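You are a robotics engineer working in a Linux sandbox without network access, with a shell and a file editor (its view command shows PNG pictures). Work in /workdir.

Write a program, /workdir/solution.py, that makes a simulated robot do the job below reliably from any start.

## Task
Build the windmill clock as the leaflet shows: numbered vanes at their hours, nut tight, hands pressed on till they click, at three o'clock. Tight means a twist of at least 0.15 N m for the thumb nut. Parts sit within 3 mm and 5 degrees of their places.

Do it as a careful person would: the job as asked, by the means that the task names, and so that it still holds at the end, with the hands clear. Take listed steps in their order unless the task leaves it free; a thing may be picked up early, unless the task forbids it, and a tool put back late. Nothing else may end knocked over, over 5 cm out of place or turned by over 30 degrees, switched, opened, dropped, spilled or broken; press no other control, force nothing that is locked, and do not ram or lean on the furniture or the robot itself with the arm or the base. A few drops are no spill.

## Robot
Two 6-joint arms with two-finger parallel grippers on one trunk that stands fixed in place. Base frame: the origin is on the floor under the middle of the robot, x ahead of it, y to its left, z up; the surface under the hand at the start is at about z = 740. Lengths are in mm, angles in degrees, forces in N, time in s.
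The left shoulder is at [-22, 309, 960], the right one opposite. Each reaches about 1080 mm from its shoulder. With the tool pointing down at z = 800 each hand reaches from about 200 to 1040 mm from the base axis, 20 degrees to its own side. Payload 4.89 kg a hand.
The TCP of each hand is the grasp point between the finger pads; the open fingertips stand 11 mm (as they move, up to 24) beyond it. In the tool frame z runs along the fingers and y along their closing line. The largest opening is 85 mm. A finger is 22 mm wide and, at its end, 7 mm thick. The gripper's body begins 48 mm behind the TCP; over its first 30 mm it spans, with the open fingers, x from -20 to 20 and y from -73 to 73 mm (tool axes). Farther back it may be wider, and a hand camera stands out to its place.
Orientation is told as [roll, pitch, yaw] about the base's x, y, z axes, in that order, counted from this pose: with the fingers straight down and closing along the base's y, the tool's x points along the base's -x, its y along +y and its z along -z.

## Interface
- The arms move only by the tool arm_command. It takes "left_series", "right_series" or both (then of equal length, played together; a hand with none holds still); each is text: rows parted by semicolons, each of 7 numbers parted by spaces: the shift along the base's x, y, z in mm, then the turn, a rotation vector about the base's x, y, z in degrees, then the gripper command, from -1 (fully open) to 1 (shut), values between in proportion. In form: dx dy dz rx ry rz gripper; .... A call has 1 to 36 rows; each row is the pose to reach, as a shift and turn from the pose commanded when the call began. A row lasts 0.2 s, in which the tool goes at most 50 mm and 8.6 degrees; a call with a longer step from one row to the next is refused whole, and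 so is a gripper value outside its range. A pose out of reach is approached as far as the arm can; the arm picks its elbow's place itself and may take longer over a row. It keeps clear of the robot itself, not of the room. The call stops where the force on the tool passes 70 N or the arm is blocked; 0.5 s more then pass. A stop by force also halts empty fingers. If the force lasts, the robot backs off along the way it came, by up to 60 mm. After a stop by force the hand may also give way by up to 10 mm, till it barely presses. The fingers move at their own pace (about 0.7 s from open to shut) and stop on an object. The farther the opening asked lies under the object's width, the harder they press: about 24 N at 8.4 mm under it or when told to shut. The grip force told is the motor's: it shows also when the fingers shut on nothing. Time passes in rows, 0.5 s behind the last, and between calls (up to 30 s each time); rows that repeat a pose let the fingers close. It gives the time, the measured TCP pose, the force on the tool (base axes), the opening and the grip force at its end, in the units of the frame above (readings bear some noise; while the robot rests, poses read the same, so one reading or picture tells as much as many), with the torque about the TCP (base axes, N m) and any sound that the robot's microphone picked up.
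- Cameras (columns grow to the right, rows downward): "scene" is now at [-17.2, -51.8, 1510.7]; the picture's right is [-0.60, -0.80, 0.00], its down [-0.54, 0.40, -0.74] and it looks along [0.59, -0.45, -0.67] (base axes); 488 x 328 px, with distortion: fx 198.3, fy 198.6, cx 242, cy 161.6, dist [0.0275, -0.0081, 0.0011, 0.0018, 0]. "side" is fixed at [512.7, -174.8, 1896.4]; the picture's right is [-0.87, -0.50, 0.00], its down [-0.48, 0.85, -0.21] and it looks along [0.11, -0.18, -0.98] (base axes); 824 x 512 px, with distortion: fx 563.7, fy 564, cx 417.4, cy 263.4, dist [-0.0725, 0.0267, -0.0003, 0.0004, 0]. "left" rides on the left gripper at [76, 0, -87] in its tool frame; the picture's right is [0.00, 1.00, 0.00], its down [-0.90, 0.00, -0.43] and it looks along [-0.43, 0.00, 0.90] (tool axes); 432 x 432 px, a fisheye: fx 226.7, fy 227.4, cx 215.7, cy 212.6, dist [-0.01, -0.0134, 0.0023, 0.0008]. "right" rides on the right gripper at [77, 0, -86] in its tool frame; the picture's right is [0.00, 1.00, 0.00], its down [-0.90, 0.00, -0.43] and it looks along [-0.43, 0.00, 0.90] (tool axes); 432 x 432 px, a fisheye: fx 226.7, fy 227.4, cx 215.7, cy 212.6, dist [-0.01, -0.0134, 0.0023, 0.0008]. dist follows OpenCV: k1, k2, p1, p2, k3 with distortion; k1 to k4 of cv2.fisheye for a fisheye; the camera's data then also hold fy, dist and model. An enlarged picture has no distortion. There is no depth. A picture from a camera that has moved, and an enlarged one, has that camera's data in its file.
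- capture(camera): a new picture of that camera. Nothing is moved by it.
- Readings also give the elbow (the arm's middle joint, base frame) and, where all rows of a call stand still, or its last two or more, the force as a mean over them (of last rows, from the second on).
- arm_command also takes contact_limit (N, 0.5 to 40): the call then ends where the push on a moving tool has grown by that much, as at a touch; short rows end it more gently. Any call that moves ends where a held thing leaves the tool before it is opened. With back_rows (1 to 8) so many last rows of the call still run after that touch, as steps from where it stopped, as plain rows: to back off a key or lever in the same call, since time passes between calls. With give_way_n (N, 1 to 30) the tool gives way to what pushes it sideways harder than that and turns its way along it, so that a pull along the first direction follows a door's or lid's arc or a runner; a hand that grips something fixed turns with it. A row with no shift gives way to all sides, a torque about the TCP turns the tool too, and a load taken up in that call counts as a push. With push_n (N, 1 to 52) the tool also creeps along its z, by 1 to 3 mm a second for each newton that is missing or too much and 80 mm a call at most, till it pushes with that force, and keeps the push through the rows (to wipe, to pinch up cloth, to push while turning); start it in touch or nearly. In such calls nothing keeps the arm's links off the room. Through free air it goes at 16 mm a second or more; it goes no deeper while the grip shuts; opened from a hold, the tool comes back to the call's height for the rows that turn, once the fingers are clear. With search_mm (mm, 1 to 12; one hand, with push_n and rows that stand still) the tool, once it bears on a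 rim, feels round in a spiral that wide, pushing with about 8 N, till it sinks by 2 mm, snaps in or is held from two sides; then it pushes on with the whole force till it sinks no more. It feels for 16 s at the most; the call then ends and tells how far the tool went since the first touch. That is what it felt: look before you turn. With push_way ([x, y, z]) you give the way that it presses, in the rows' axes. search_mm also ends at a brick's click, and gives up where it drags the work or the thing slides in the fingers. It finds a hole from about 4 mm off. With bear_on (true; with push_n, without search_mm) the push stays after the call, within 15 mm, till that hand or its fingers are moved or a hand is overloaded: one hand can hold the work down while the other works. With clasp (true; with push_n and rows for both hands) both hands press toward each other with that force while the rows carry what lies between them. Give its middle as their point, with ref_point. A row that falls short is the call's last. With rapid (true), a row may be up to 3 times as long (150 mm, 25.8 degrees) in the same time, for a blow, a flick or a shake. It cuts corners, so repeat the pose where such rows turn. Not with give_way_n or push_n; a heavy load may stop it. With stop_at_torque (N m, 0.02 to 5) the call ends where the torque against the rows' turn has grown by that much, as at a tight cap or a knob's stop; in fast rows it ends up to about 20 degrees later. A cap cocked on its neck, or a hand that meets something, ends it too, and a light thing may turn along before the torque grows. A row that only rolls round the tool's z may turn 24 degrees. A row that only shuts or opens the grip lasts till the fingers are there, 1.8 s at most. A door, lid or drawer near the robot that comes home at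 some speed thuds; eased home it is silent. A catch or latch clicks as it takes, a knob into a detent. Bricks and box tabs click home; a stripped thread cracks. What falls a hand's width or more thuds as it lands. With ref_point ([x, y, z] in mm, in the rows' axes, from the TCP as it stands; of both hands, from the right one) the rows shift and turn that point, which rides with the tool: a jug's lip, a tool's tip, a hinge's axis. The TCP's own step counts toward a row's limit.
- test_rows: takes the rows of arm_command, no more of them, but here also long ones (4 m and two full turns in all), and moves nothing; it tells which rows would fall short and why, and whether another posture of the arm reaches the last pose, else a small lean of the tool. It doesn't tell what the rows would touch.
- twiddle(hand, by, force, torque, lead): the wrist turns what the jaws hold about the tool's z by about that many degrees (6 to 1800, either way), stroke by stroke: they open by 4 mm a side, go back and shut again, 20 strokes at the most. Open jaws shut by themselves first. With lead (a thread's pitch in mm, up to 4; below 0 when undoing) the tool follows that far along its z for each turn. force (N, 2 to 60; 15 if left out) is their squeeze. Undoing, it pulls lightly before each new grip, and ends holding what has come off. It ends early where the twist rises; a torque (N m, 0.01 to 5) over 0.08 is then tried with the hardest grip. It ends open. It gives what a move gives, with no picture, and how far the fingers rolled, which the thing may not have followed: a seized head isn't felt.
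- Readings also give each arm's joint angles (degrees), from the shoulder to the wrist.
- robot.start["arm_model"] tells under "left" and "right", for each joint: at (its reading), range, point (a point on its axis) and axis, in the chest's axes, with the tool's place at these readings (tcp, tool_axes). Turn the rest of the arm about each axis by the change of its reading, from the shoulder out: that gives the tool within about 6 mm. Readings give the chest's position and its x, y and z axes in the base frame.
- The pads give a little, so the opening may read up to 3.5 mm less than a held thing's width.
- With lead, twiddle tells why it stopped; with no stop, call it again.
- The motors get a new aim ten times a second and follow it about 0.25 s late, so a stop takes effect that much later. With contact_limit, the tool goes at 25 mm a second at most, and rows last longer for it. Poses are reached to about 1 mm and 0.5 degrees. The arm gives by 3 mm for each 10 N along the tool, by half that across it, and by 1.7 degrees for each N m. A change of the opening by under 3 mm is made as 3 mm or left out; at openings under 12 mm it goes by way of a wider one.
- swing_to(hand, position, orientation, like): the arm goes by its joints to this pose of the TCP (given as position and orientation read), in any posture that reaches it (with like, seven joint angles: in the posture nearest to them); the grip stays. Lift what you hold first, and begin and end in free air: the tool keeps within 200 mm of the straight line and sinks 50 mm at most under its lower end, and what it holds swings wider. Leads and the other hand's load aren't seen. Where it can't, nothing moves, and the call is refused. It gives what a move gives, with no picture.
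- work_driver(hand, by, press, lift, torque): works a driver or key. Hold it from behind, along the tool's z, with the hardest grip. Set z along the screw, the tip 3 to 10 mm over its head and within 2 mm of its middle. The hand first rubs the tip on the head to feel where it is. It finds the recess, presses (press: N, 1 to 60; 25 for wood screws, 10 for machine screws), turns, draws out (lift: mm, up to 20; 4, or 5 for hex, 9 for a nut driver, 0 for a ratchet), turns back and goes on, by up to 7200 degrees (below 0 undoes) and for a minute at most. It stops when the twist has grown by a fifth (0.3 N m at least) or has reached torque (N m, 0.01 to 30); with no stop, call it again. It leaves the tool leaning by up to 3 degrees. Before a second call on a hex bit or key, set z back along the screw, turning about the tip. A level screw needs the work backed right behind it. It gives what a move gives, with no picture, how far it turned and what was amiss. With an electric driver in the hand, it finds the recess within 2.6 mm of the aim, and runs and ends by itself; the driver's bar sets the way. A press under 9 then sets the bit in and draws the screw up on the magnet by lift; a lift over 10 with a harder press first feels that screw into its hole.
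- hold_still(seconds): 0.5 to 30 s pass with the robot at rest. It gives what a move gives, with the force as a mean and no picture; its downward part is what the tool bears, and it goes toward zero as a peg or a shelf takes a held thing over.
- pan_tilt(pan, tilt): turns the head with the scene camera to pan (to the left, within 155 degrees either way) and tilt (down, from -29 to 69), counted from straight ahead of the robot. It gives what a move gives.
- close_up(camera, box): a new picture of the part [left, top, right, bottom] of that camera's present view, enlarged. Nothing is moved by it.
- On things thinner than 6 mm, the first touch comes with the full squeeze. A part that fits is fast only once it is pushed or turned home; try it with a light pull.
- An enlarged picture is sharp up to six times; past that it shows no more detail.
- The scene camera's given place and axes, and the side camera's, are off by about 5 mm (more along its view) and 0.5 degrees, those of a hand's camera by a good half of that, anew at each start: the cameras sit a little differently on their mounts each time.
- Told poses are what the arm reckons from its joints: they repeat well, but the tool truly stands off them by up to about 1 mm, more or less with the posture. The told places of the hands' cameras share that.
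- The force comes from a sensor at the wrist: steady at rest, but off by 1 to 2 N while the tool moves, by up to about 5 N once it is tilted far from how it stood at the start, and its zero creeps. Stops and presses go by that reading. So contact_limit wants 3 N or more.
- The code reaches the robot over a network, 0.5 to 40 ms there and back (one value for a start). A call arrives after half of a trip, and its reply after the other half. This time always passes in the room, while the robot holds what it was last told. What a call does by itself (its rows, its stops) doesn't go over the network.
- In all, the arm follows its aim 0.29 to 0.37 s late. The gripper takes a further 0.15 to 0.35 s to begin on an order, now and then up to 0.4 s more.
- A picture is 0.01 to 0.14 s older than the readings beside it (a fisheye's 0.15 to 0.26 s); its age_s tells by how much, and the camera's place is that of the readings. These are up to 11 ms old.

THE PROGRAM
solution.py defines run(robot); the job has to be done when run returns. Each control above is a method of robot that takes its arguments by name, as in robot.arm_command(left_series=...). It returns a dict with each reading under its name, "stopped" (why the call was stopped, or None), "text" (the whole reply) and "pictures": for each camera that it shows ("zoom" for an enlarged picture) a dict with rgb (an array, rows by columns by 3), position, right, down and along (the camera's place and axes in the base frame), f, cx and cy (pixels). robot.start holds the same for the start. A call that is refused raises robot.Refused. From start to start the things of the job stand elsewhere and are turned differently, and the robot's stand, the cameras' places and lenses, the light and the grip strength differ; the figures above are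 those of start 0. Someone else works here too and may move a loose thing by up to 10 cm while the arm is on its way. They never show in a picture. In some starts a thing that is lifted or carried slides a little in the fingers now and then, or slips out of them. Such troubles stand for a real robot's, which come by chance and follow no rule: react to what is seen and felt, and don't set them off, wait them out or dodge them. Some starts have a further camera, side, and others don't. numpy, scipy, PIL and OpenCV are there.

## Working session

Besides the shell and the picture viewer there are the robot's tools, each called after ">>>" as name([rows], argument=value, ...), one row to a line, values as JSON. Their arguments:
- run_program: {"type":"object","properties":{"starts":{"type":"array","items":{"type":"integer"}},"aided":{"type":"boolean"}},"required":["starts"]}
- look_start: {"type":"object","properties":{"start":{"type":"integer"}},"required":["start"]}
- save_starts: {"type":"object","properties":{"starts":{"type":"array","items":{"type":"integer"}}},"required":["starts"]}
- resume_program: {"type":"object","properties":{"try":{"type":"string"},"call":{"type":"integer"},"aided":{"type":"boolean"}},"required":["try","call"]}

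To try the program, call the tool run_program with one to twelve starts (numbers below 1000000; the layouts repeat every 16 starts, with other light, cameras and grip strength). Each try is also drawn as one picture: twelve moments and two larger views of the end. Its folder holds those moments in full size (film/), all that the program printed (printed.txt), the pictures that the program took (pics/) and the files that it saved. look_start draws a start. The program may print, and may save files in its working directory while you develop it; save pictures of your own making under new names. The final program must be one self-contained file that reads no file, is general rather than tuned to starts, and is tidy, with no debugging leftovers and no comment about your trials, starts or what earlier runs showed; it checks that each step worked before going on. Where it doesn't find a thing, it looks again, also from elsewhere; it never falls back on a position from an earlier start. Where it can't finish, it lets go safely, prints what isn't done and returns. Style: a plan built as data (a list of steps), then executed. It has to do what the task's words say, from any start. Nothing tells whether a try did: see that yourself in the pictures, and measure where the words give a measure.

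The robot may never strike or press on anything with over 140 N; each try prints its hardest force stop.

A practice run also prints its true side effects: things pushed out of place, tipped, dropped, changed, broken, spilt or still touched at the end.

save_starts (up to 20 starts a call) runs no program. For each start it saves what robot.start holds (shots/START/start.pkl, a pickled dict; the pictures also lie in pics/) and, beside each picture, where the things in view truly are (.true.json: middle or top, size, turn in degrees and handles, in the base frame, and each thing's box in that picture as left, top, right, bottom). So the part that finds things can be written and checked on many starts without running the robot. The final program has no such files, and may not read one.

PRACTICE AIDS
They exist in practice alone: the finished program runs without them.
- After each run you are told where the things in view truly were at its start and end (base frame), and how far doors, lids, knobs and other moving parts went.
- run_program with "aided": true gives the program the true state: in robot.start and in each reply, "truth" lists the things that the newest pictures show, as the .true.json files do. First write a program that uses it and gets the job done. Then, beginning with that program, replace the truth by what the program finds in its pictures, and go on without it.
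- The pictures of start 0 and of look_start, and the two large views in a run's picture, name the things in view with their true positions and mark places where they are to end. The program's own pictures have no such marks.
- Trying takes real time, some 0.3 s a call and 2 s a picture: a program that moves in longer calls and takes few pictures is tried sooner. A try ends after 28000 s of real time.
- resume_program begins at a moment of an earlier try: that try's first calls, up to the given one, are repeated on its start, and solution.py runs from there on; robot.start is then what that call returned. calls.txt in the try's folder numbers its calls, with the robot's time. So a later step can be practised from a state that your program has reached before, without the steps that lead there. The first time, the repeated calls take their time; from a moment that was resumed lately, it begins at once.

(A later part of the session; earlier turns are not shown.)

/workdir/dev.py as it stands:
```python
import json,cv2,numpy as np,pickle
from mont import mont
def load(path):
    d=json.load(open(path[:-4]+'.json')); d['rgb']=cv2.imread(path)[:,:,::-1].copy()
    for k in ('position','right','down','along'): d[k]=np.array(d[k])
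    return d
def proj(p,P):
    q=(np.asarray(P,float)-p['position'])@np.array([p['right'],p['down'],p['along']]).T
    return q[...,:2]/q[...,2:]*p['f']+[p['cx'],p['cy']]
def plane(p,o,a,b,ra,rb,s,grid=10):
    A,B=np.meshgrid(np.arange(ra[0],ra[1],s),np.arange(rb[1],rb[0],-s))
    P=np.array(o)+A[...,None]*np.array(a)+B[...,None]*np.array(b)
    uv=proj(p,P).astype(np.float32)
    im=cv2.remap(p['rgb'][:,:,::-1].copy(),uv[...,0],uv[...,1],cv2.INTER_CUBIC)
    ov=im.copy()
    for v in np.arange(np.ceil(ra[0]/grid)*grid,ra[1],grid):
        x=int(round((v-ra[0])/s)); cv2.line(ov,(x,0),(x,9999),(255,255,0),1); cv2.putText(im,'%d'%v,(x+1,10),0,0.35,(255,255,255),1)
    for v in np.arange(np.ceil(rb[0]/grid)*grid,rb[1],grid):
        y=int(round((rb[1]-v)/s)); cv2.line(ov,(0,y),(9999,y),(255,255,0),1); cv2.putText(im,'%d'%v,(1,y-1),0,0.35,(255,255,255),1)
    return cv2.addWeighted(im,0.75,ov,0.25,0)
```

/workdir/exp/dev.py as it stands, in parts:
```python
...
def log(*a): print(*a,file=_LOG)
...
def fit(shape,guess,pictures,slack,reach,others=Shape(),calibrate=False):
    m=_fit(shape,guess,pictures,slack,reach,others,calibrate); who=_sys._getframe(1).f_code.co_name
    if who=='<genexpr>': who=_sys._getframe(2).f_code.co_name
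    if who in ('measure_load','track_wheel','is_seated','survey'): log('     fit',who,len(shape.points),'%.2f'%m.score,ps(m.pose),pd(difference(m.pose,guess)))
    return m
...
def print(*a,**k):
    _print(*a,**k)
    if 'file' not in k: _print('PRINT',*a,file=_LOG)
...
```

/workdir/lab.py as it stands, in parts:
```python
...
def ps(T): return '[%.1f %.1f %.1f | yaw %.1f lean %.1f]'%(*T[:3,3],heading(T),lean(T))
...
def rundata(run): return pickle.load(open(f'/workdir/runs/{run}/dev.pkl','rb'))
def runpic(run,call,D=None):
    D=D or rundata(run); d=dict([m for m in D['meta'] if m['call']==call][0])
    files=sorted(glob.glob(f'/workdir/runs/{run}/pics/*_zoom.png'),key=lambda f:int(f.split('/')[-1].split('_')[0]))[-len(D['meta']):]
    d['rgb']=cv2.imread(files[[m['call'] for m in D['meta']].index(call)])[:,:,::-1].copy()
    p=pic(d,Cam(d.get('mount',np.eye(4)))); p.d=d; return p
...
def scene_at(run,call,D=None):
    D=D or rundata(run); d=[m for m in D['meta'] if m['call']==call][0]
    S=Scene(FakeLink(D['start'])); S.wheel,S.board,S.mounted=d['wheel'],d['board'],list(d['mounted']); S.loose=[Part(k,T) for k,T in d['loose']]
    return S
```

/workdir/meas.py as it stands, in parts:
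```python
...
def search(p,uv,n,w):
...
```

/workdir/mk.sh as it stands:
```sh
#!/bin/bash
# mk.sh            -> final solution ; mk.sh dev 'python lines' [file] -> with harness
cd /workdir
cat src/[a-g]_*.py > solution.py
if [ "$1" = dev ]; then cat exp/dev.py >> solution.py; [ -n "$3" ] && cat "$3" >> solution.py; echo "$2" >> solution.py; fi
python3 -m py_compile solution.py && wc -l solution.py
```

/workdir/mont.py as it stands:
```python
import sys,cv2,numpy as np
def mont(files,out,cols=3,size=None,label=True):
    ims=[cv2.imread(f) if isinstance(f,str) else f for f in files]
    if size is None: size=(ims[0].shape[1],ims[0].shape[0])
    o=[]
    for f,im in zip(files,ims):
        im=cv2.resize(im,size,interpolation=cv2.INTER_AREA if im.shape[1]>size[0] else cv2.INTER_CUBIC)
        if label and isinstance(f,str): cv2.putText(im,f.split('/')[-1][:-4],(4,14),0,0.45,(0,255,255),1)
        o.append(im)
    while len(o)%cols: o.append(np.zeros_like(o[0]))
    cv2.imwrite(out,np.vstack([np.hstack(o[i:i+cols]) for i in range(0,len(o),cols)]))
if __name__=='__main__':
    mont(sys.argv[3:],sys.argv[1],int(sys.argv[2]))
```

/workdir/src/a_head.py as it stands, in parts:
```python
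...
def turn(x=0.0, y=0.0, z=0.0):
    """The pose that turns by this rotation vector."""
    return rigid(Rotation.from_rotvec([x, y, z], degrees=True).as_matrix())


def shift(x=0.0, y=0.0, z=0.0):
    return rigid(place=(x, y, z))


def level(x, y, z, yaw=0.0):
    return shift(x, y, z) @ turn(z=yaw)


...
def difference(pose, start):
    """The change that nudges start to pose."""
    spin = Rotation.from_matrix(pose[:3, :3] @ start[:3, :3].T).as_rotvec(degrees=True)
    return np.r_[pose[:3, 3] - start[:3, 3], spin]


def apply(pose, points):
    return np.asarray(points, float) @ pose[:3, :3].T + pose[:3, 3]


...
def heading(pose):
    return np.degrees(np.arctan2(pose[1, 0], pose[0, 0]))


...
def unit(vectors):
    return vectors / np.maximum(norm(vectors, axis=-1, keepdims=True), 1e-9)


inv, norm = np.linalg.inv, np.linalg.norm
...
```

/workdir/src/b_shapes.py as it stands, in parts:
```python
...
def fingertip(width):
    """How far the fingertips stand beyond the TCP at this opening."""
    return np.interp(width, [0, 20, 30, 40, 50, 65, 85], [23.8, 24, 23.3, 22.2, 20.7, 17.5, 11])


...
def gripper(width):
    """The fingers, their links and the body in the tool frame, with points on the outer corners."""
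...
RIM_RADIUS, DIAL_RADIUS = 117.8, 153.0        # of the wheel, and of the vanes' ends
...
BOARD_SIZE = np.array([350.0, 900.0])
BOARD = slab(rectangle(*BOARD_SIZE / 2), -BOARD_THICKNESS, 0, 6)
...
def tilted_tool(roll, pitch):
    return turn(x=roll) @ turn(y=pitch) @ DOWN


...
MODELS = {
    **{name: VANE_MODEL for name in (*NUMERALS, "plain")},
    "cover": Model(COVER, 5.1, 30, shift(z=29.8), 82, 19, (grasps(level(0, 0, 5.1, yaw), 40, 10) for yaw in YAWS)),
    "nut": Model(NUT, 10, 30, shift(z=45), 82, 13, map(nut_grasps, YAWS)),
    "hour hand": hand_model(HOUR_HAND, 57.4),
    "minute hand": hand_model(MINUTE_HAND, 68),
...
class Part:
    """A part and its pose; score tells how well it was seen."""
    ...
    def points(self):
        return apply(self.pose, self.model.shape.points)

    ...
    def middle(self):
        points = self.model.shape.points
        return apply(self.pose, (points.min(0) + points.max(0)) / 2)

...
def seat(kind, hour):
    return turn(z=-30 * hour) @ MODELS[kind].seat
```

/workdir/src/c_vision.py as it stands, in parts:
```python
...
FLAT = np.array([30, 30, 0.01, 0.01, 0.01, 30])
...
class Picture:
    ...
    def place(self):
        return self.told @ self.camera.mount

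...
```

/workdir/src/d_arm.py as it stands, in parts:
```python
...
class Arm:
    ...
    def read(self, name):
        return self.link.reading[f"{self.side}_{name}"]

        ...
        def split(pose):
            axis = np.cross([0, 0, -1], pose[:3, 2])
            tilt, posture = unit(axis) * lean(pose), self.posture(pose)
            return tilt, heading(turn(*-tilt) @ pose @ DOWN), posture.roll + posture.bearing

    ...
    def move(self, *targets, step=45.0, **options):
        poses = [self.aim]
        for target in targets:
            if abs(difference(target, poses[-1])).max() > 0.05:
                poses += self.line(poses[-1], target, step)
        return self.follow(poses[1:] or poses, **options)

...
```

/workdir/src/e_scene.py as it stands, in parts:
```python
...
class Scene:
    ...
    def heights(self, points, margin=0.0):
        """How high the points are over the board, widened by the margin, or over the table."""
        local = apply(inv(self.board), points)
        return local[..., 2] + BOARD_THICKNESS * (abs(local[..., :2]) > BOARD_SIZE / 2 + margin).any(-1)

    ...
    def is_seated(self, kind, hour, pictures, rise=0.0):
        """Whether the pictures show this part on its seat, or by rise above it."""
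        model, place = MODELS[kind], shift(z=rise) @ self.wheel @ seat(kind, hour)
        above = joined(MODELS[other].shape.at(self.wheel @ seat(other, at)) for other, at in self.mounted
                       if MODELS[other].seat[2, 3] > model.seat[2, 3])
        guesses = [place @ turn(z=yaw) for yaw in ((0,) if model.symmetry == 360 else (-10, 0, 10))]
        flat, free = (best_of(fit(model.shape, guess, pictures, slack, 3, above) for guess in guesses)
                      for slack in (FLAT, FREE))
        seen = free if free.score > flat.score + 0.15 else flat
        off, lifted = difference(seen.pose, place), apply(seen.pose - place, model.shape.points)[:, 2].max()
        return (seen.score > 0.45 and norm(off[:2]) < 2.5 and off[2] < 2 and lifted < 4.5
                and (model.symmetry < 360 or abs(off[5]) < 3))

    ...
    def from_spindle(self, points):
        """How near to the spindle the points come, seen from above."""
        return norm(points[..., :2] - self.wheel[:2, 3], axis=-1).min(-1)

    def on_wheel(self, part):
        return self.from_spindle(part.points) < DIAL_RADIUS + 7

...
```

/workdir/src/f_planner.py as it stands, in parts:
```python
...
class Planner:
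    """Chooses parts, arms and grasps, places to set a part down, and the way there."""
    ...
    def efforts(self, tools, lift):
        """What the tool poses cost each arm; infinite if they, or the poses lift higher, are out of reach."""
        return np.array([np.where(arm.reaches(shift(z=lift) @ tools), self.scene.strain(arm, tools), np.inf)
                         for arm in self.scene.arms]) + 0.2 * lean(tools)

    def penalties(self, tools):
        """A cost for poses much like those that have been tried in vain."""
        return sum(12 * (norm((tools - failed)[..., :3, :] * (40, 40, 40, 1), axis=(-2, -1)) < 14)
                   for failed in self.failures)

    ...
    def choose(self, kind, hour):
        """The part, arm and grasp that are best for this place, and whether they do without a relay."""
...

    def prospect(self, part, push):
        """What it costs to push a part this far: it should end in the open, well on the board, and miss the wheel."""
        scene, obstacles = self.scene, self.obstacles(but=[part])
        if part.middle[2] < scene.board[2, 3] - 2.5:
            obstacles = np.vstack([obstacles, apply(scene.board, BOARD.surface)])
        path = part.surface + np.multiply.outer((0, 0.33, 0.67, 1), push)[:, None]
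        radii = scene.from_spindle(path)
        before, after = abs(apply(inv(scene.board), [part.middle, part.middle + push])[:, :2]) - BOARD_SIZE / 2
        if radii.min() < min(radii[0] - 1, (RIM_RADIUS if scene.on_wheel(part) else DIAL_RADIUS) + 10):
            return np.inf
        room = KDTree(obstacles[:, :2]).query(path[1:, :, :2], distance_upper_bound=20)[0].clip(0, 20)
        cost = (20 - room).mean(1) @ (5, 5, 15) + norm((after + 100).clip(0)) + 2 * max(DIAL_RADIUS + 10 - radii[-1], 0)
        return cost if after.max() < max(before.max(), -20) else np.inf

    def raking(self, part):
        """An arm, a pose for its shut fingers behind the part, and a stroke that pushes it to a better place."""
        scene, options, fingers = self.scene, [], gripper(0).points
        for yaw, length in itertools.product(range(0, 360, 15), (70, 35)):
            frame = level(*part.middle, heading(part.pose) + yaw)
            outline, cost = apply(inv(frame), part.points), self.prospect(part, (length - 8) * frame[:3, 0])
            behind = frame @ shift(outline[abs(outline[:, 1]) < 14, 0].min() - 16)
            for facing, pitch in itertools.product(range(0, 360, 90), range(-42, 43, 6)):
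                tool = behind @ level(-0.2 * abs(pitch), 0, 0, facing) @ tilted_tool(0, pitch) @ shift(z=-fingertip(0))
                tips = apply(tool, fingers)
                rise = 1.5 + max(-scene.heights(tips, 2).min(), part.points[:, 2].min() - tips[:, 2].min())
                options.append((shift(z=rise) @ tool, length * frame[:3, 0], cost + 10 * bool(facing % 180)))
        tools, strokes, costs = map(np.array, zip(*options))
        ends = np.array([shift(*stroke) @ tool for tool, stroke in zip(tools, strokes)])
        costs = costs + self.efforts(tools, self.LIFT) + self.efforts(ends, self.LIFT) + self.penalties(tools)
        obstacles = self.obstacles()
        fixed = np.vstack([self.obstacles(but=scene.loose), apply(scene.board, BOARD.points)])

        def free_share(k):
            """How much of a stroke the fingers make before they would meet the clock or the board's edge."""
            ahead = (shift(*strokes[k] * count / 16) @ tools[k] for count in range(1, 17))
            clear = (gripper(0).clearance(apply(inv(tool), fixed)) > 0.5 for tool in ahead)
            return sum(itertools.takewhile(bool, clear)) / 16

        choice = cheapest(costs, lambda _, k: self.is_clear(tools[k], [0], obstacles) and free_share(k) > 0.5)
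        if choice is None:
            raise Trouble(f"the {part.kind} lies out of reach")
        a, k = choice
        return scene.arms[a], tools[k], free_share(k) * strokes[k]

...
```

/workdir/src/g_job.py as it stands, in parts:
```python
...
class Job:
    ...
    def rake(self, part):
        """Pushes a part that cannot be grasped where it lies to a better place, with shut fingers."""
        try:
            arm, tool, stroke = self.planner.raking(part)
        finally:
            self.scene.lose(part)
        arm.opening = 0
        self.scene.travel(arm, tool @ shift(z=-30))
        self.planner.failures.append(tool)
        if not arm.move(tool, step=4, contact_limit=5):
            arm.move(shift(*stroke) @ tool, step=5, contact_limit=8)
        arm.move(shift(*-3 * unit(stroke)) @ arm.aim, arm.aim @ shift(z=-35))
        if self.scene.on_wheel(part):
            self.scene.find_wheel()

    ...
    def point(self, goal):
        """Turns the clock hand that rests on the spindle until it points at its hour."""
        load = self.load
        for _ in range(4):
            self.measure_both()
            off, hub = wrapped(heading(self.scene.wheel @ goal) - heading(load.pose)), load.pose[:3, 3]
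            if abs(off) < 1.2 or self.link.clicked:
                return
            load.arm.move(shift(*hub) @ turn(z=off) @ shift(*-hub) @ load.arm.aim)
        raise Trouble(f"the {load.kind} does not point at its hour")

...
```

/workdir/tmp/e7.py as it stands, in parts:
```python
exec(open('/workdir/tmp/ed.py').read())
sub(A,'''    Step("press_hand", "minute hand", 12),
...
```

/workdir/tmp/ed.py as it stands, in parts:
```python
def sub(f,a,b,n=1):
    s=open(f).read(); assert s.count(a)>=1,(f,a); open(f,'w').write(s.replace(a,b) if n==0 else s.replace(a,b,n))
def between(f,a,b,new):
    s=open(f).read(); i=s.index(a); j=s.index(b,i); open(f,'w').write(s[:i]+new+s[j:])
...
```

```bash
cd /workdir && cat > tmp/q4.py <<'E'
from lab import *
import re
rows=[]
for R in sorted(glob.glob('runs/039*')+glob.glob('runs/036*')+glob.glob('runs/035*')):
    R=R[5:]; D=rundata(R); L=[m for m in D['meta'] if m['tag'].startswith('confirms') and ('minute hand',12) in m['mounted']]
    if not L: continue
    lines=open(f'runs/{R}/log.txt').read().split('\n')
    for k,h,mm in (('hour hand',3,L[13]),('minute hand',12,L[14])):
        p=runpic(R,mm['call'],D); W=p.d['wheel']; m=fit(MODELS[k].shape,W@seat(k,h),[p],FLAT,3); fin=difference(m.pose,W@seat(k,h))[5]
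        i=max(j for j,l in enumerate(lines) if f"== choose (('{k}'" in l)
        g=re.search(r"'(right|left)', '(\[.*?\])'",lines[i]).group(2)
        pt=[l for l in lines[i:] if '== point' in l][0]; pre=[float(v) for v in re.search(r'\((.*)\)',pt).group(1).split()]
        sn=[l for l in lines[i:] if 'snap' in l][0]
        rows.append((abs(fin-pre[5]),R,k,g,pre[:2],pre[5],round(fin,1),re.search(r'w .*',sn).group(0)[:60],sn.split()[4][:22]))
for r in sorted(rows,reverse=True): print('%.1f'%r[0],*r[1:])
E
python3 < tmp/q4.py
```

```text
2.2 039_start117 minute hand [-2.5 -4.3 28.7 | yaw -120.0 lean 12.0] [0.4, 0.9] 0.7 2.9 w 17.2 F (-4.2 2.1 15.5) Mz -0.05 snap  push_home<press_hand
0.9 039_start109 minute hand [-0.0 -2.5 28.0 | yaw -90.0 lean 6.0] [0.3, -0.2] 0.1 1.0 w 17.0 F (-6.0 -2.7 18.7) Mz 0.01 snap  push_home<press_hand
0.9 035_start3 hour hand [-0.0 0.0 25.5 | yaw 180.0 lean 0.0] [-0.1, -0.4] 0.3 -0.6 w 8.8 F (-5.2 -2.2 20.7) Mz -0.01 snap  push_home<press_hub
0.6 039_start17 hour hand [-0.0 0.0 25.5 | yaw 180.0 lean 0.0] [-0.5, -0.4] 0.0 -0.6 w 17.3 F (-5.0 -3.0 16.5) Mz 0.01 snap  push_home<press_hand
0.4 036_start29 hour hand [-0.0 0.0 25.5 | yaw 180.0 lean 0.0] [-0.4, -2.8] 0.3 -0.1 w 17.1 F (2.0 -6.2 16.5) Mz 0.01 snap  push_home<press_hand
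0.4 036_start6 hour hand [-0.0 0.0 25.5 | yaw 180.0 lean 0.0] [0.1, 0.1] 0.3 -0.1 w 17.1 F (-4.7 -2.8 15.9) Mz 0.02 snap  push_home<press_hand
0.4 039_start117 hour hand [-0.0 0.0 25.5 | yaw 180.0 lean 0.0] [0.1, -0.2] 1.0 0.6 w 17.2 F (-4.3 -1.4 17.7) Mz -0.01 snap  push_home<press_hand
0.4 039_start103 hour hand [-0.0 0.0 25.5 | yaw 180.0 lean 0.0] [0.4, 0.1] 0.5 0.9 w 17.2 F (-5.5 -2.9 19.3) Mz 0.04 snap  push_home<press_hand
0.4 036_start6 minute hand [-0.0 -1.5 28.0 | yaw 90.0 lean 6.0] [0.1, -0.1] 0.1 -0.3 w 17.1 F (-3.7 -1.6 16.5) Mz 0.03 snap  push_home<press_hand
0.4 035_start11 hour hand [-0.0 0.0 25.5 | yaw 180.0 lean 0.0] [-0.0, -0.2] -0.4 -0.8 w 17.3 F (-4.1 -3.3 16.0) Mz 0.02 snap  push_home<press_hand
0.4 036_start18 hour hand [-0.0 0.0 25.5 | yaw 180.0 lean 0.0] [0.5, -0.0] 0.7 1.1 w 17.2 F (-5.7 -2.4 17.6) Mz 0.02 snap  push_home<press_hand
0.4 036_start2 minute hand [-0.0 -2.0 28.7 | yaw 90.0 lean 12.0] [0.1, -0.4] 0.1 -0.3 w 17.2 F (-4.3 -3.5 18.8) Mz 0.0 snap  push_home<press_hand
0.3 035_start6 minute hand [-0.0 -1.5 28.0 | yaw 90.0 lean 6.0] [0.2, -0.7] 0.6 0.3 w 17.1 F (-4.5 -1.9 16.9) Mz 0.02 snap  push_home<press_hand
0.3 036_start26 hour hand [-0.0 0.0 25.5 | yaw 180.0 lean 0.0] [0.4, -0.3] 0.2 0.5 w 17.2 F (-5.7 1.3 18.9) Mz 0.02 snap  push_home<press_hand
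0.3 039_start104 hour hand [-0.0 0.0 25.5 | yaw 180.0 lean 0.0] [-0.0, -0.3] 1.0 0.7 w 17.1 F (-4.7 -3.8 18.7) Mz 0.01 snap  push_home<press_hand
0.3 036_start21 hour hand [-0.0 0.0 25.5 | yaw 180.0 lean 0.0] [-0.1, -0.3] 0.6 0.9 w 17.2 F (-3.7 -1.9 16.1) Mz 0.0 snap  push_home<press_hand
0.3 035_start11 minute hand [0.0 1.0 28.7 | yaw 90.0 lean 12.0] [-0.0, -0.3] 1.1 0.8 w 17.3 F (-3.9 -2.8 15.7) Mz -0.01 snap  push_home<press_hand
0.3 035_start6 hour hand [-0.0 0.0 25.5 | yaw 180.0 lean 0.0] [0.4, -0.5] 0.0 0.3 w 17.1 F (-3.9 -2.3 16.7) Mz 0.01 snap  push_home<press_hand
0.3 039_start108 hour hand [0.0 -0.0 25.5 | yaw -0.0 lean 0.0] [0.2, 0.4] 0.4 0.1 w 17.2 F (-3.2 -0.3 16.9) Mz 0.0 snap  push_home<press_hand
0.3 035_start12 hour hand [-0.0 0.0 25.5 | yaw 180.0 lean 0.0] [0.7, -1.4] 0.4 0.7 w 17.2 F (-4.2 -3.9 16.2) Mz -0.01 snap  push_home<press_hand
0.3 035_start12 minute hand [-2.5 4.3 28.7 | yaw 120.0 lean 12.0] [0.6, 0.2] 0.1 -0.2 w 17.6 F (-3.4 -4.1 15.2) Mz 0.0 snap  push_home<press_hand
0.3 039_start108 minute hand [0.0 5.0 28.7 | yaw 90.0 lean 12.0] [-0.2, -0.4] 0.4 0.1 w 17.2 F (-3.5 -3.8 17.6) Mz -0.04 snap  push_home<press_hand
0.3 035_start8 hour hand [-0.0 0.0 25.5 | yaw 180.0 lean 0.0] [0.3, -0.6] 0.2 0.5 w 17.2 F (-4.0 -3.5 15.6) Mz 0.02 snap  push_home<press_hand
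0.2 035_start15 hour hand [-0.0 0.0 25.5 | yaw 180.0 lean 0.0] [-0.3, -0.4] 0.5 0.3 w 17.2 F (-4.9 -1.9 17.0) Mz 0.0 snap  push_home<press_hand
0.2 039_start109 hour hand [-0.0 0.0 25.5 | yaw 180.0 lean 0.0] [0.2, -0.1] 0.3 0.1 w 17.0 F (-4.5 -3.7 16.3) Mz 0.02 snap  push_home<press_hand
0.2 035_start9 hour hand [0.0 -0.0 25.5 | yaw -0.0 lean 0.0] [0.0, 0.3] 1.1 0.9 w 17.1 F (-3.7 0.2 16.1) Mz 0.01 snap  push_home<press_hand
0.2 035_start3 minute hand [-0.0 0.0 25.5 | yaw 180.0 lean 0.0] [0.0, 0.2] -0.1 0.1 w 18.0 F (-4.6 -2.6 16.3) Mz -0.01 snap  push_home<press_hand
0.2 036_start29 minute hand [1.3 -2.2 28.0 | yaw -60.0 lean 6.0] [-0.1, 0.4] 0.2 -0.0 w 17.7 F (-4.1 -2.5 19.4) Mz 0.09 snap  push_home<press_hand
0.2 039_start107 minute hand [0.0 3.8 28.4 | yaw 90.0 lean 9.0] [0.3, -0.6] 0.2 0.0 w 17.3 F (-3.8 -1.8 16.7) Mz 0.01 snap  push_home<press_hand
0.2 036_start18 minute hand [2.5 -0.0 26.5 | yaw -0.0 lean 6.0] [-2.0, 0.2] -0.0 0.2 w 17.9 F (-3.0 -0.9 14.1) Mz 0.01 snap  push_home<press_hand
0.2 039_start106 hour hand [-0.0 0.0 25.5 | yaw 180.0 lean 0.0] [-2.2, -1.3] 0.2 0.0 w 17.2 F (-0.4 -5.0 14.6) Mz 0.02 snap  push_home<press_hand
0.2 036_start23 minute hand [0.0 -0.0 25.5 | yaw -0.0 lean 0.0] [-0.4, 0.2] 0.2 0.0 w 18.0 F (-3.8 -3.1 15.7) Mz 0.01 snap  push_home<press_hand
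0.2 036_start2 hour hand [-0.0 0.0 25.5 | yaw 180.0 lean 0.0] [0.3, -0.2] 0.6 0.8 w 17.2 F (-5.9 -3.6 18.5) Mz -0.04 snap  push_home<press_hand
0.1 039_start30 hour hand [-0.0 0.0 25.5 | yaw 180.0 lean 0.0] [-0.1, -0.4] 0.1 -0.0 w 17.3 F (-3.5 -2.0 17.1) Mz 0.02 snap  push_home<press_hand
0.1 039_start17 minute hand [-0.0 0.0 25.5 | yaw 180.0 lean 0.0] [-0.1, -0.1] -0.1 -0.2 w 17.9 F (-4.0 -2.5 16.8) Mz 0.0 snap  push_home<press_hand
0.1 036_start0 hour hand [-0.0 0.0 25.5 | yaw 180.0 lean 0.0] [-2.0, -1.5] 0.2 0.3 w 17.2 F (-4.4 0.1 15.0) Mz -0.01 snap  push_home<press_hand
0.1 036_start23 hour hand [-0.0 0.0 25.5 | yaw 180.0 lean 0.0] [0.3, -0.9] -0.1 0.0 w 17.3 F (-5.5 -2.8 18.6) Mz 0.0 snap  push_home<press_hand
0.1 035_start4 minute hand [-0.0 0.0 25.5 | yaw 180.0 lean 0.0] [0.0, 0.2] 0.3 0.2 w 18.0 F (-4.5 -3.4 18.8) Mz 0.01 snap  push_home<press_hand
0.1 036_start0 minute hand [-0.0 0.0 25.5 | yaw 180.0 lean 0.0] [0.6, -0.2] 0.2 0.3 w 18.0 F (-5.4 0.7 14.6) Mz 0.02 snap  push_home<press_hand
0.1 039_start103 minute hand [0.0 -0.0 25.5 | yaw -0.0 lean 0.0] [-0.5, -0.2] 0.6 0.5 w 18.2 F (-4.4 -1.8 16.4) Mz 0.02 snap  push_home<press_hand
0.1 035_start15 minute hand [0.0 -0.0 25.5 | yaw -0.0 lean 0.0] [-0.4, -0.1] 0.5 0.4 w 18.0 F (-5.5 -1.5 17.3) Mz 0.02 snap  push_home<press_hand
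0.1 039_start104 minute hand [-0.0 0.0 25.5 | yaw 180.0 lean 0.0] [0.5, -0.1] 0.9 0.8 w 18.0 F (-3.8 -2.8 16.9) Mz 0.0 snap  push_home<press_hand
0.1 039_start30 minute hand [0.0 -0.0 25.5 | yaw -0.0 lean 0.0] [-0.1, 0.1] 0.1 0.0 w 18.0 F (-3.8 -1.8 16.6) Mz 0.02 snap  push_home<press_hand
0.1 039_start107 hour hand [-0.0 0.0 25.5 | yaw 180.0 lean 0.0] [0.2, -0.4] 0.3 0.2 w 17.3 F (-5.1 -2.5 17.0) Mz 0.03 snap  push_home<press_hand
0.0 035_start9 minute hand [-5.0 0.0 27.2 | yaw 180.0 lean 12.0] [0.4, 0.1] 1.1 1.1 w 17.8 F (-2.4 -2.2 17.4) Mz 0.0 snap  push_home<press_hand
0.0 035_start8 minute hand [0.0 -0.0 25.5 | yaw -0.0 lean 0.0] [-0.4, -0.1] -0.0 -0.0 w 18.1 F (-3.9 -1.8 16.4) Mz 0.01 snap  push_home<press_hand
0.0 035_start4 hour hand [-0.0 0.0 25.5 | yaw 180.0 lean 0.0] [-0.2, -0.1] 0.4 0.4 w 17.3 F (-4.2 -3.3 17.8) Mz 0.01 snap  push_home<press_hand
0.0 039_start106 minute hand [0.0 -0.0 25.5 | yaw -0.0 lean 0.0] [-0.1, 0.3] -0.1 -0.1 w 18.0 F (-5.3 0.9 18.3) Mz 0.0 snap  push_home<press_hand
0.0 036_start21 minute hand [-0.0 -5.0 28.7 | yaw -90.0 lean 12.0] [0.2, 0.2] 0.9 0.9 w 17.2 F (-4.5 -1.5 15.9) Mz 0.05 snap  push_home<press_hand
0.0 036_start26 minute hand [0.0 -0.0 25.5 | yaw -0.0 lean 0.0] [0.0, 0.3] 0.4 0.4 w 18.0 F (-4.6 1.1 16.8) Mz 0.03 snap  push_home<press_hand
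```

```bash
cd /workdir && cp -r src tmp/src_bak4 && cat > tmp/e8.py <<'E'
exec(open('/workdir/tmp/ed.py').read())
between(F,'    def prospect(self','        tools, strokes, costs = map(',
'''    def prospect(self, part, push):
        """What it costs to push a part this far: it should end in the open, near an arm and well on the board.

        It has to miss the wheel and, if it lies off the board, the board's edge, at which it would jam.
        """
        scene, obstacles, bounds = self.scene, self.obstacles(but=[part]), -20
        if part.middle[2] < scene.board[2, 3] - 2.5:
            obstacles, bounds = np.vstack([obstacles, apply(scene.board, BOARD.surface)]), (-20, 55)
        path = part.surface + np.multiply.outer((0, 0.33, 0.67, 1), push)[:, None]
        radii = scene.from_spindle(path)
        before, after = abs(apply(inv(scene.board), [part.middle, part.middle + push])[:, :2]) - BOARD_SIZE / 2
        if (radii.min() < min(radii[0] - 1, (RIM_RADIUS if scene.on_wheel(part) else DIAL_RADIUS) + 10)
                or (after > np.maximum(before + 3, bounds)).any() or before.max() > max(after.max() + 3, 0)):
            return np.inf
        room = KDTree(obstacles[:, :2]).query(path[1:, :, :2], distance_upper_bound=20)[0].clip(0, 20)
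        far = min(norm((part.middle + push - arm.base)[:2]) for arm in scene.arms) - 850
        return ((20 - room).mean(1) @ (5, 5, 15) + norm((after + 100).clip(0)) + max(far, 0)
                + 2 * max(DIAL_RADIUS + 10 - radii[-1], 0))

    def raking(self, part):
        """An arm, a pose for its shut fingers behind the part, and a stroke that pushes it to a better place."""
        scene, options, fingers = self.scene, [], gripper(0).points
        for yaw, length in itertools.product(range(0, 360, 15), (125, 70, 35)):
            frame = level(*part.middle, heading(scene.board) + yaw)
            outline, cost = apply(inv(frame), part.points), self.prospect(part, (length - 8) * frame[:3, 0])
            behind = frame @ shift(outline[abs(outline[:, 1]) < 14, 0].min() - 16)
            for facing, pitch in itertools.product(range(0, 360, 30), range(-48, 49, 6)) if cost < np.inf else ():
                tool = behind @ turn(z=facing) @ tilted_tool(0, pitch) @ shift(11 * np.sign(pitch), 0, -fingertip(0))
                tips = apply(tool, fingers)
                rise = 1.5 + max(-scene.heights(tips, 2).min(), part.points[:, 2].min() - tips[:, 2].min())
                options.append((shift(z=rise) @ tool, length * frame[:3, 0], cost + 10 * bool(facing % 180)))
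''')
sub(G,"arm.move(shift(*stroke) @ tool, step=5, contact_limit=8)","arm.move(shift(*stroke) @ tool, step=5, contact_limit=5)")
sub(G,"if abs(off) < 1.2 or","if abs(off) < 0.8 or")
sub(E,"abs(off[5]) < 3))","abs(off[5]) < 4))")
E
cat tmp/ed.py; python3 - <<'E'
from lab import *
for pitch in (-30,30):
    T=tilted_tool(0,pitch)@shift(z=-fingertip(0)); tips=apply(T,gripper(0).points); print(pitch,tips[tips[:,2]<tips[:,2].min()+.3].mean(0), apply(inv(T),tips[tips[:,2]<tips[:,2].min()+.3].mean(0)), T[:3,2])
E
```

```text
def sub(f,a,b,n=1):
    s=open(f).read(); assert s.count(a)>=1,(f,a); open(f,'w').write(s.replace(a,b) if n==0 else s.replace(a,b,n))
def between(f,a,b,new):
    s=open(f).read(); i=s.index(a); j=s.index(b,i); open(f,'w').write(s[:i]+new+s[j:])
A,B,C,D,E,F,G=['/workdir/src/'+n+'.py' for n in ('a_head','b_shapes','c_vision','d_arm','e_scene','f_planner','g_job')]
-30 [-9.52627944 -0.5        -5.5       ] [11.  -0.5 23.8] [ 0.5        0.        -0.8660254]
30 [ 9.52627944 -0.5        -5.5       ] [-11.   -0.5  23.8] [-0.5        0.        -0.8660254]
```

```bash
cd /workdir && python3 tmp/e8.py && cat > tmp/e9.py <<'E'
exec(open('/workdir/tmp/ed.py').read())
between(F,'    def raking(self','        obstacles = self.obstacles()\n        fixed',
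'''    def raking(self, part):
        """An arm, a pose for its shut fingers behind the part, and a stroke that pushes it to a better place."""
        scene, options, fingers = self.scene, [], gripper(0).points
        slants = [(level(-0.15 * abs(pitch), 0, 0, facing) @ tilted_tool(0, pitch)
                   @ shift(11 * np.sign(pitch), 0, -fingertip(0)), 10 * bool(facing % 180))
                  for facing in range(0, 360, 30) for pitch in range(-48, 49, 6)]
        for yaw, length in itertools.product(range(0, 360, 15), (125, 70, 35)):
            frame = level(*part.middle, heading(scene.board) + yaw)
            outline, cost = apply(inv(frame), part.points), self.prospect(part, (length - 8) * frame[:3, 0])
            behind = frame @ shift(outline[abs(outline[:, 1]) < 14, 0].min() - 16)
            for slant, extra in slants:
                tips = apply(behind @ slant, fingers)
                rise = 1.5 + max(-scene.heights(tips, 2).min(), part.points[:, 2].min() - tips[:, 2].min())
                options.append((shift(z=rise) @ behind @ slant, length * frame[:3, 0], cost + extra))
        tools, strokes, costs = map(np.array, zip(*options))
        ends = np.array([shift(*stroke) @ tool for tool, stroke in zip(tools, strokes)])
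        costs = costs + self.efforts(tools, self.LIFT) + self.efforts(ends, self.LIFT) + self.penalties(tools)
''')
E
python3 tmp/e9.py; cat > tmp/q5.py <<'E'
from lab import *
R='039_start112'; D=rundata(R)
S=scene_at(R,201,D); P=Planner(S)
part=[p for p in S.loose if p.kind=='plain'][0]
for k in range(3):
    t=time.time(); arm,tool,stroke=P.raking(part); print(arm.side,ps(tool),tool[:3,2].round(2),stroke.round(),'%.1f s'%(time.time()-t), ps(inv(S.board)@tool@shift(z=24)))
    S.loose.remove(part); part=Part('plain',shift(*stroke-8*unit(stroke))@part.pose); S.loose.append(part)
    c=P.choose('plain',11); print(ps(part.pose),c[2] and (c[1].side,ps(c[2].tool),c[2].cost))
    if c[2]: break
E
python3 < tmp/q5.py; cat tmp/p2.py
```

```text
right [1076.4 -233.0 767.6 | yaw -15.1 lean 42.0] [ 0.65 -0.17 -0.74] [-88.  89.   0.] 1.1 s [155.8 470.3 -0.1 | yaw 30.0 lean 42.0]
[942.5 -94.9 745.9 | yaw -44.5 lean 17.7] ('right', '[-11.0 -1.6 25.6 | yaw -6.6 lean 48.3]', 87.65)
from lab import *
import random
L=pickle.load(open('tmp/layouts.pkl','rb')); L={k:v for k,v in L.items() if k not in (0,10,13,14)}
rng=np.random.default_rng(int(__import__('os').environ.get('SEED',0)))
def poly(p): 
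    P=p.points[:,:2].astype(np.float32); return cv2.convexHull(P)
def overlap(a,b): return cv2.intersectConvexConvex(poly(a),poly(b))[0]>1
stats=Counter(); t0=time.time(); ims=[]
def draw(S,part,hist):
    im=np.full((500,1000,3),255,np.uint8); c=S.board[:2,3]
    def px(P): return np.c_[500-(P[:,1]-c[1]),250-(P[:,0]-c[0])].astype(int)
    for P,col in [(apply(S.board,BOARD.points),(0,120,200)),(apply(S.wheel,S.clock.points),(0,0,0))]+[(p.points,(120,120,120)) for p in S.loose]+[(h,(0,0,255)) for h in hist]:
        for u in px(P): cv2.circle(im,tuple(map(int,u)),1,col,-1)
    return im
while time.time()-t0<150:
    n=rng.choice(list(L)); parts,wheel,board=L[n]
    J=Job(FakeRobot(n)); S=J.scene; S.wheel,S.board=wheel,board; S.loose=[Part(k,p) for k,p in parts]
    steps=[s for s in PLAN if s.kind and s.action!='tighten_nut']; k=rng.integers(len(steps))
    for _,kind,hour in steps[:k]:
        c=[p for p in S.loose if p.kind==kind]; S.loose.remove(min(c,key=lambda p:abs(p.middle[1]-wheel[1,3]))); S.mounted.append((kind,hour))
    _,kind,hour=steps[k]
    part=min([p for p in S.loose if p.kind==kind],key=lambda p:abs(p.middle[1]-wheel[1,3])); S.loose.remove(part)
    for _ in range(300):
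        q=Part(kind,level(*(part.pose[:2,3]+rng.uniform(-110,110,2)),board[2,3],heading(part.pose)+rng.normal(0,25)))
        loc=apply(inv(board),q.points)
        if (abs(loc[:,:2])>BOARD_SIZE/2+10).any() or S.from_spindle(q.points)<119 or any(overlap(q,p) for p in S.loose): continue
        d=KDTree(J.planner.obstacles()[:,:2]).query(q.points[:,:2])[0].min()
        if d<4: break
    else: continue
    S.loose.append(q); S.loose=[p for p in S.loose if p is q or p.kind!=kind or True]
    hist=[]; res=None
    for r in range(6):
        others=[p for p in S.loose if p.kind==kind and p is not q]
        for p in others: p.kind='_'+p.kind
        part,arm,g,direct=J.planner.choose(kind,hour)
        for p in others: p.kind=p.kind[1:]
        if g is not None: res=f'{r} rakes'; break
        try: a,t,s=J.planner.raking(q)
        except Trouble: res='stuck'; break
        J.planner.failures.append(t); hist.append(q.points); u=unit(s)
        for _ in range(int((norm(s)-8)/4)):
            q.pose=shift(*4*u)@q.pose
            for p in S.loose:
                if p is not q and overlap(p,q): p.pose=shift(*4*u)@p.pose; stats['pushed other']+=.1
        if S.from_spindle(q.points)<117: stats['hit wheel']+=1
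    stats[res,'vane' if q.model is VANE_MODEL else kind]+=1
    if res!='0 rakes' and len(ims)<60: ims.append((res,draw(S,q,hist+[q.points])))
for k in sorted(stats,key=str): print(k,stats[k])
ims.sort(key=lambda x:str(x[0]),reverse=True)
I=[cv2.putText(cv2.resize(i,None,fx=.55,fy=.55,interpolation=cv2.INTER_AREA),str(r),(5,20),0,.6,(0,0,0)) for r,i in ims[:12]]; I+=[I[0]*0]*(-len(I)%3)
cv2.imwrite('tmp/a.png',np.vstack([np.hstack(I[k:k+3]) for k in range(0,len(I),3)]))
```

```bash
cd /workdir && ./mk.sh dev 'RESUME=("039_start112",192); STOP_AT=13'
```

```text
1868 solution.py
```

>>> resume_program(try="039_start112", call=192)

```text
start 112: the program ran to its end; ended at 569 s after 130 calls; force stops 1, the hardest at 70 N; side effects: none; picture: runs/042_start112/film.png
truly, at the start (base frame, mm): plain vane middle [439.0, -551.0, 753.0], turned -135.0 degrees; plain vane middle [743.0, -247.0, 753.0], turned -135.0 degrees; number three vane middle [902.0, -314.0, 754.0], turned 45.0 degrees; plain vane middle [345.0, -645.0, 753.0], turned -135.0 degrees; plain vane middle [789.0, -201.0, 753.0], turned 45.0 degrees; number six vane middle [392.0, -598.0, 754.0], turned 45.0 degrees; plain vane middle [934.0, -92.0, 753.0], turned 149.0 degrees; plain vane middle [856.0, -360.0, 753.0], turned -135.0 degrees; number nine vane middle [836.0, -154.0, 754.0], turned -135.0 degrees; plain vane middle [949.0, -267.0, 753.0], turned -135.0 degrees; plain vane middle [1027.0, -177.0, 749.0], turned -135.0 degrees; hub cover middle [562.0, -712.0, 757.0], turned 20.0 degrees; thumb nut middle [311.0, -713.0, 754.0], turned 162.0 degrees; hour hand middle [440.0, -744.0, 754.0], turned -45.0 degrees; minute hand middle [351.0, -794.0, 754.0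], turned 93.0 degrees
truly, at the end (base frame, mm): plain vane middle [674.0, -549.0, 773.0], turned -164.0 degrees; plain vane middle [560.0, -485.0, 773.0], turned 106.0 degrees; number three vane middle [584.0, -526.0, 774.0], turned 135.0 degrees; plain vane middle [672.0, -371.0, 773.0], turned -14.0 degrees; plain vane middle [560.0, -437.0, 773.0], turned 75.0 degrees; number six vane middle [583.0, -395.0, 774.0], turned 45.0 degrees; plain vane middle [738.0, -435.0, 773.0], turned -74.0 degrees; plain vane middle [626.0, -549.0, 773.0], turned 165.0 degrees; number nine vane middle [714.0, -394.0, 774.0], turned -44.0 degrees; plain vane middle [624.0, -371.0, 773.0], turned 15.0 degrees; plain vane middle [739.0, -483.0, 773.0], turned -105.0 degrees; hub cover middle [562.0, -712.0, 757.0], turned 20.0 degrees; thumb nut middle [311.0, -713.0, 754.0], turned 162.0 degrees; hour hand middle [440.0, -744.0, 754.0], turned -45.0 degrees; minute hand middle [351.0, -794.0, 754.0], turned 93.0 degrees; clock frame middle [661.0, -472.0, 787.0], turned -135.0 degrees
set vane (plain at 11): the plain is not seen well enough to be grasped
set vane (plain at 11): the fingers did not get hold of the plain
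reached step 13 of 22 calls 322 t 568.9 real 362
```

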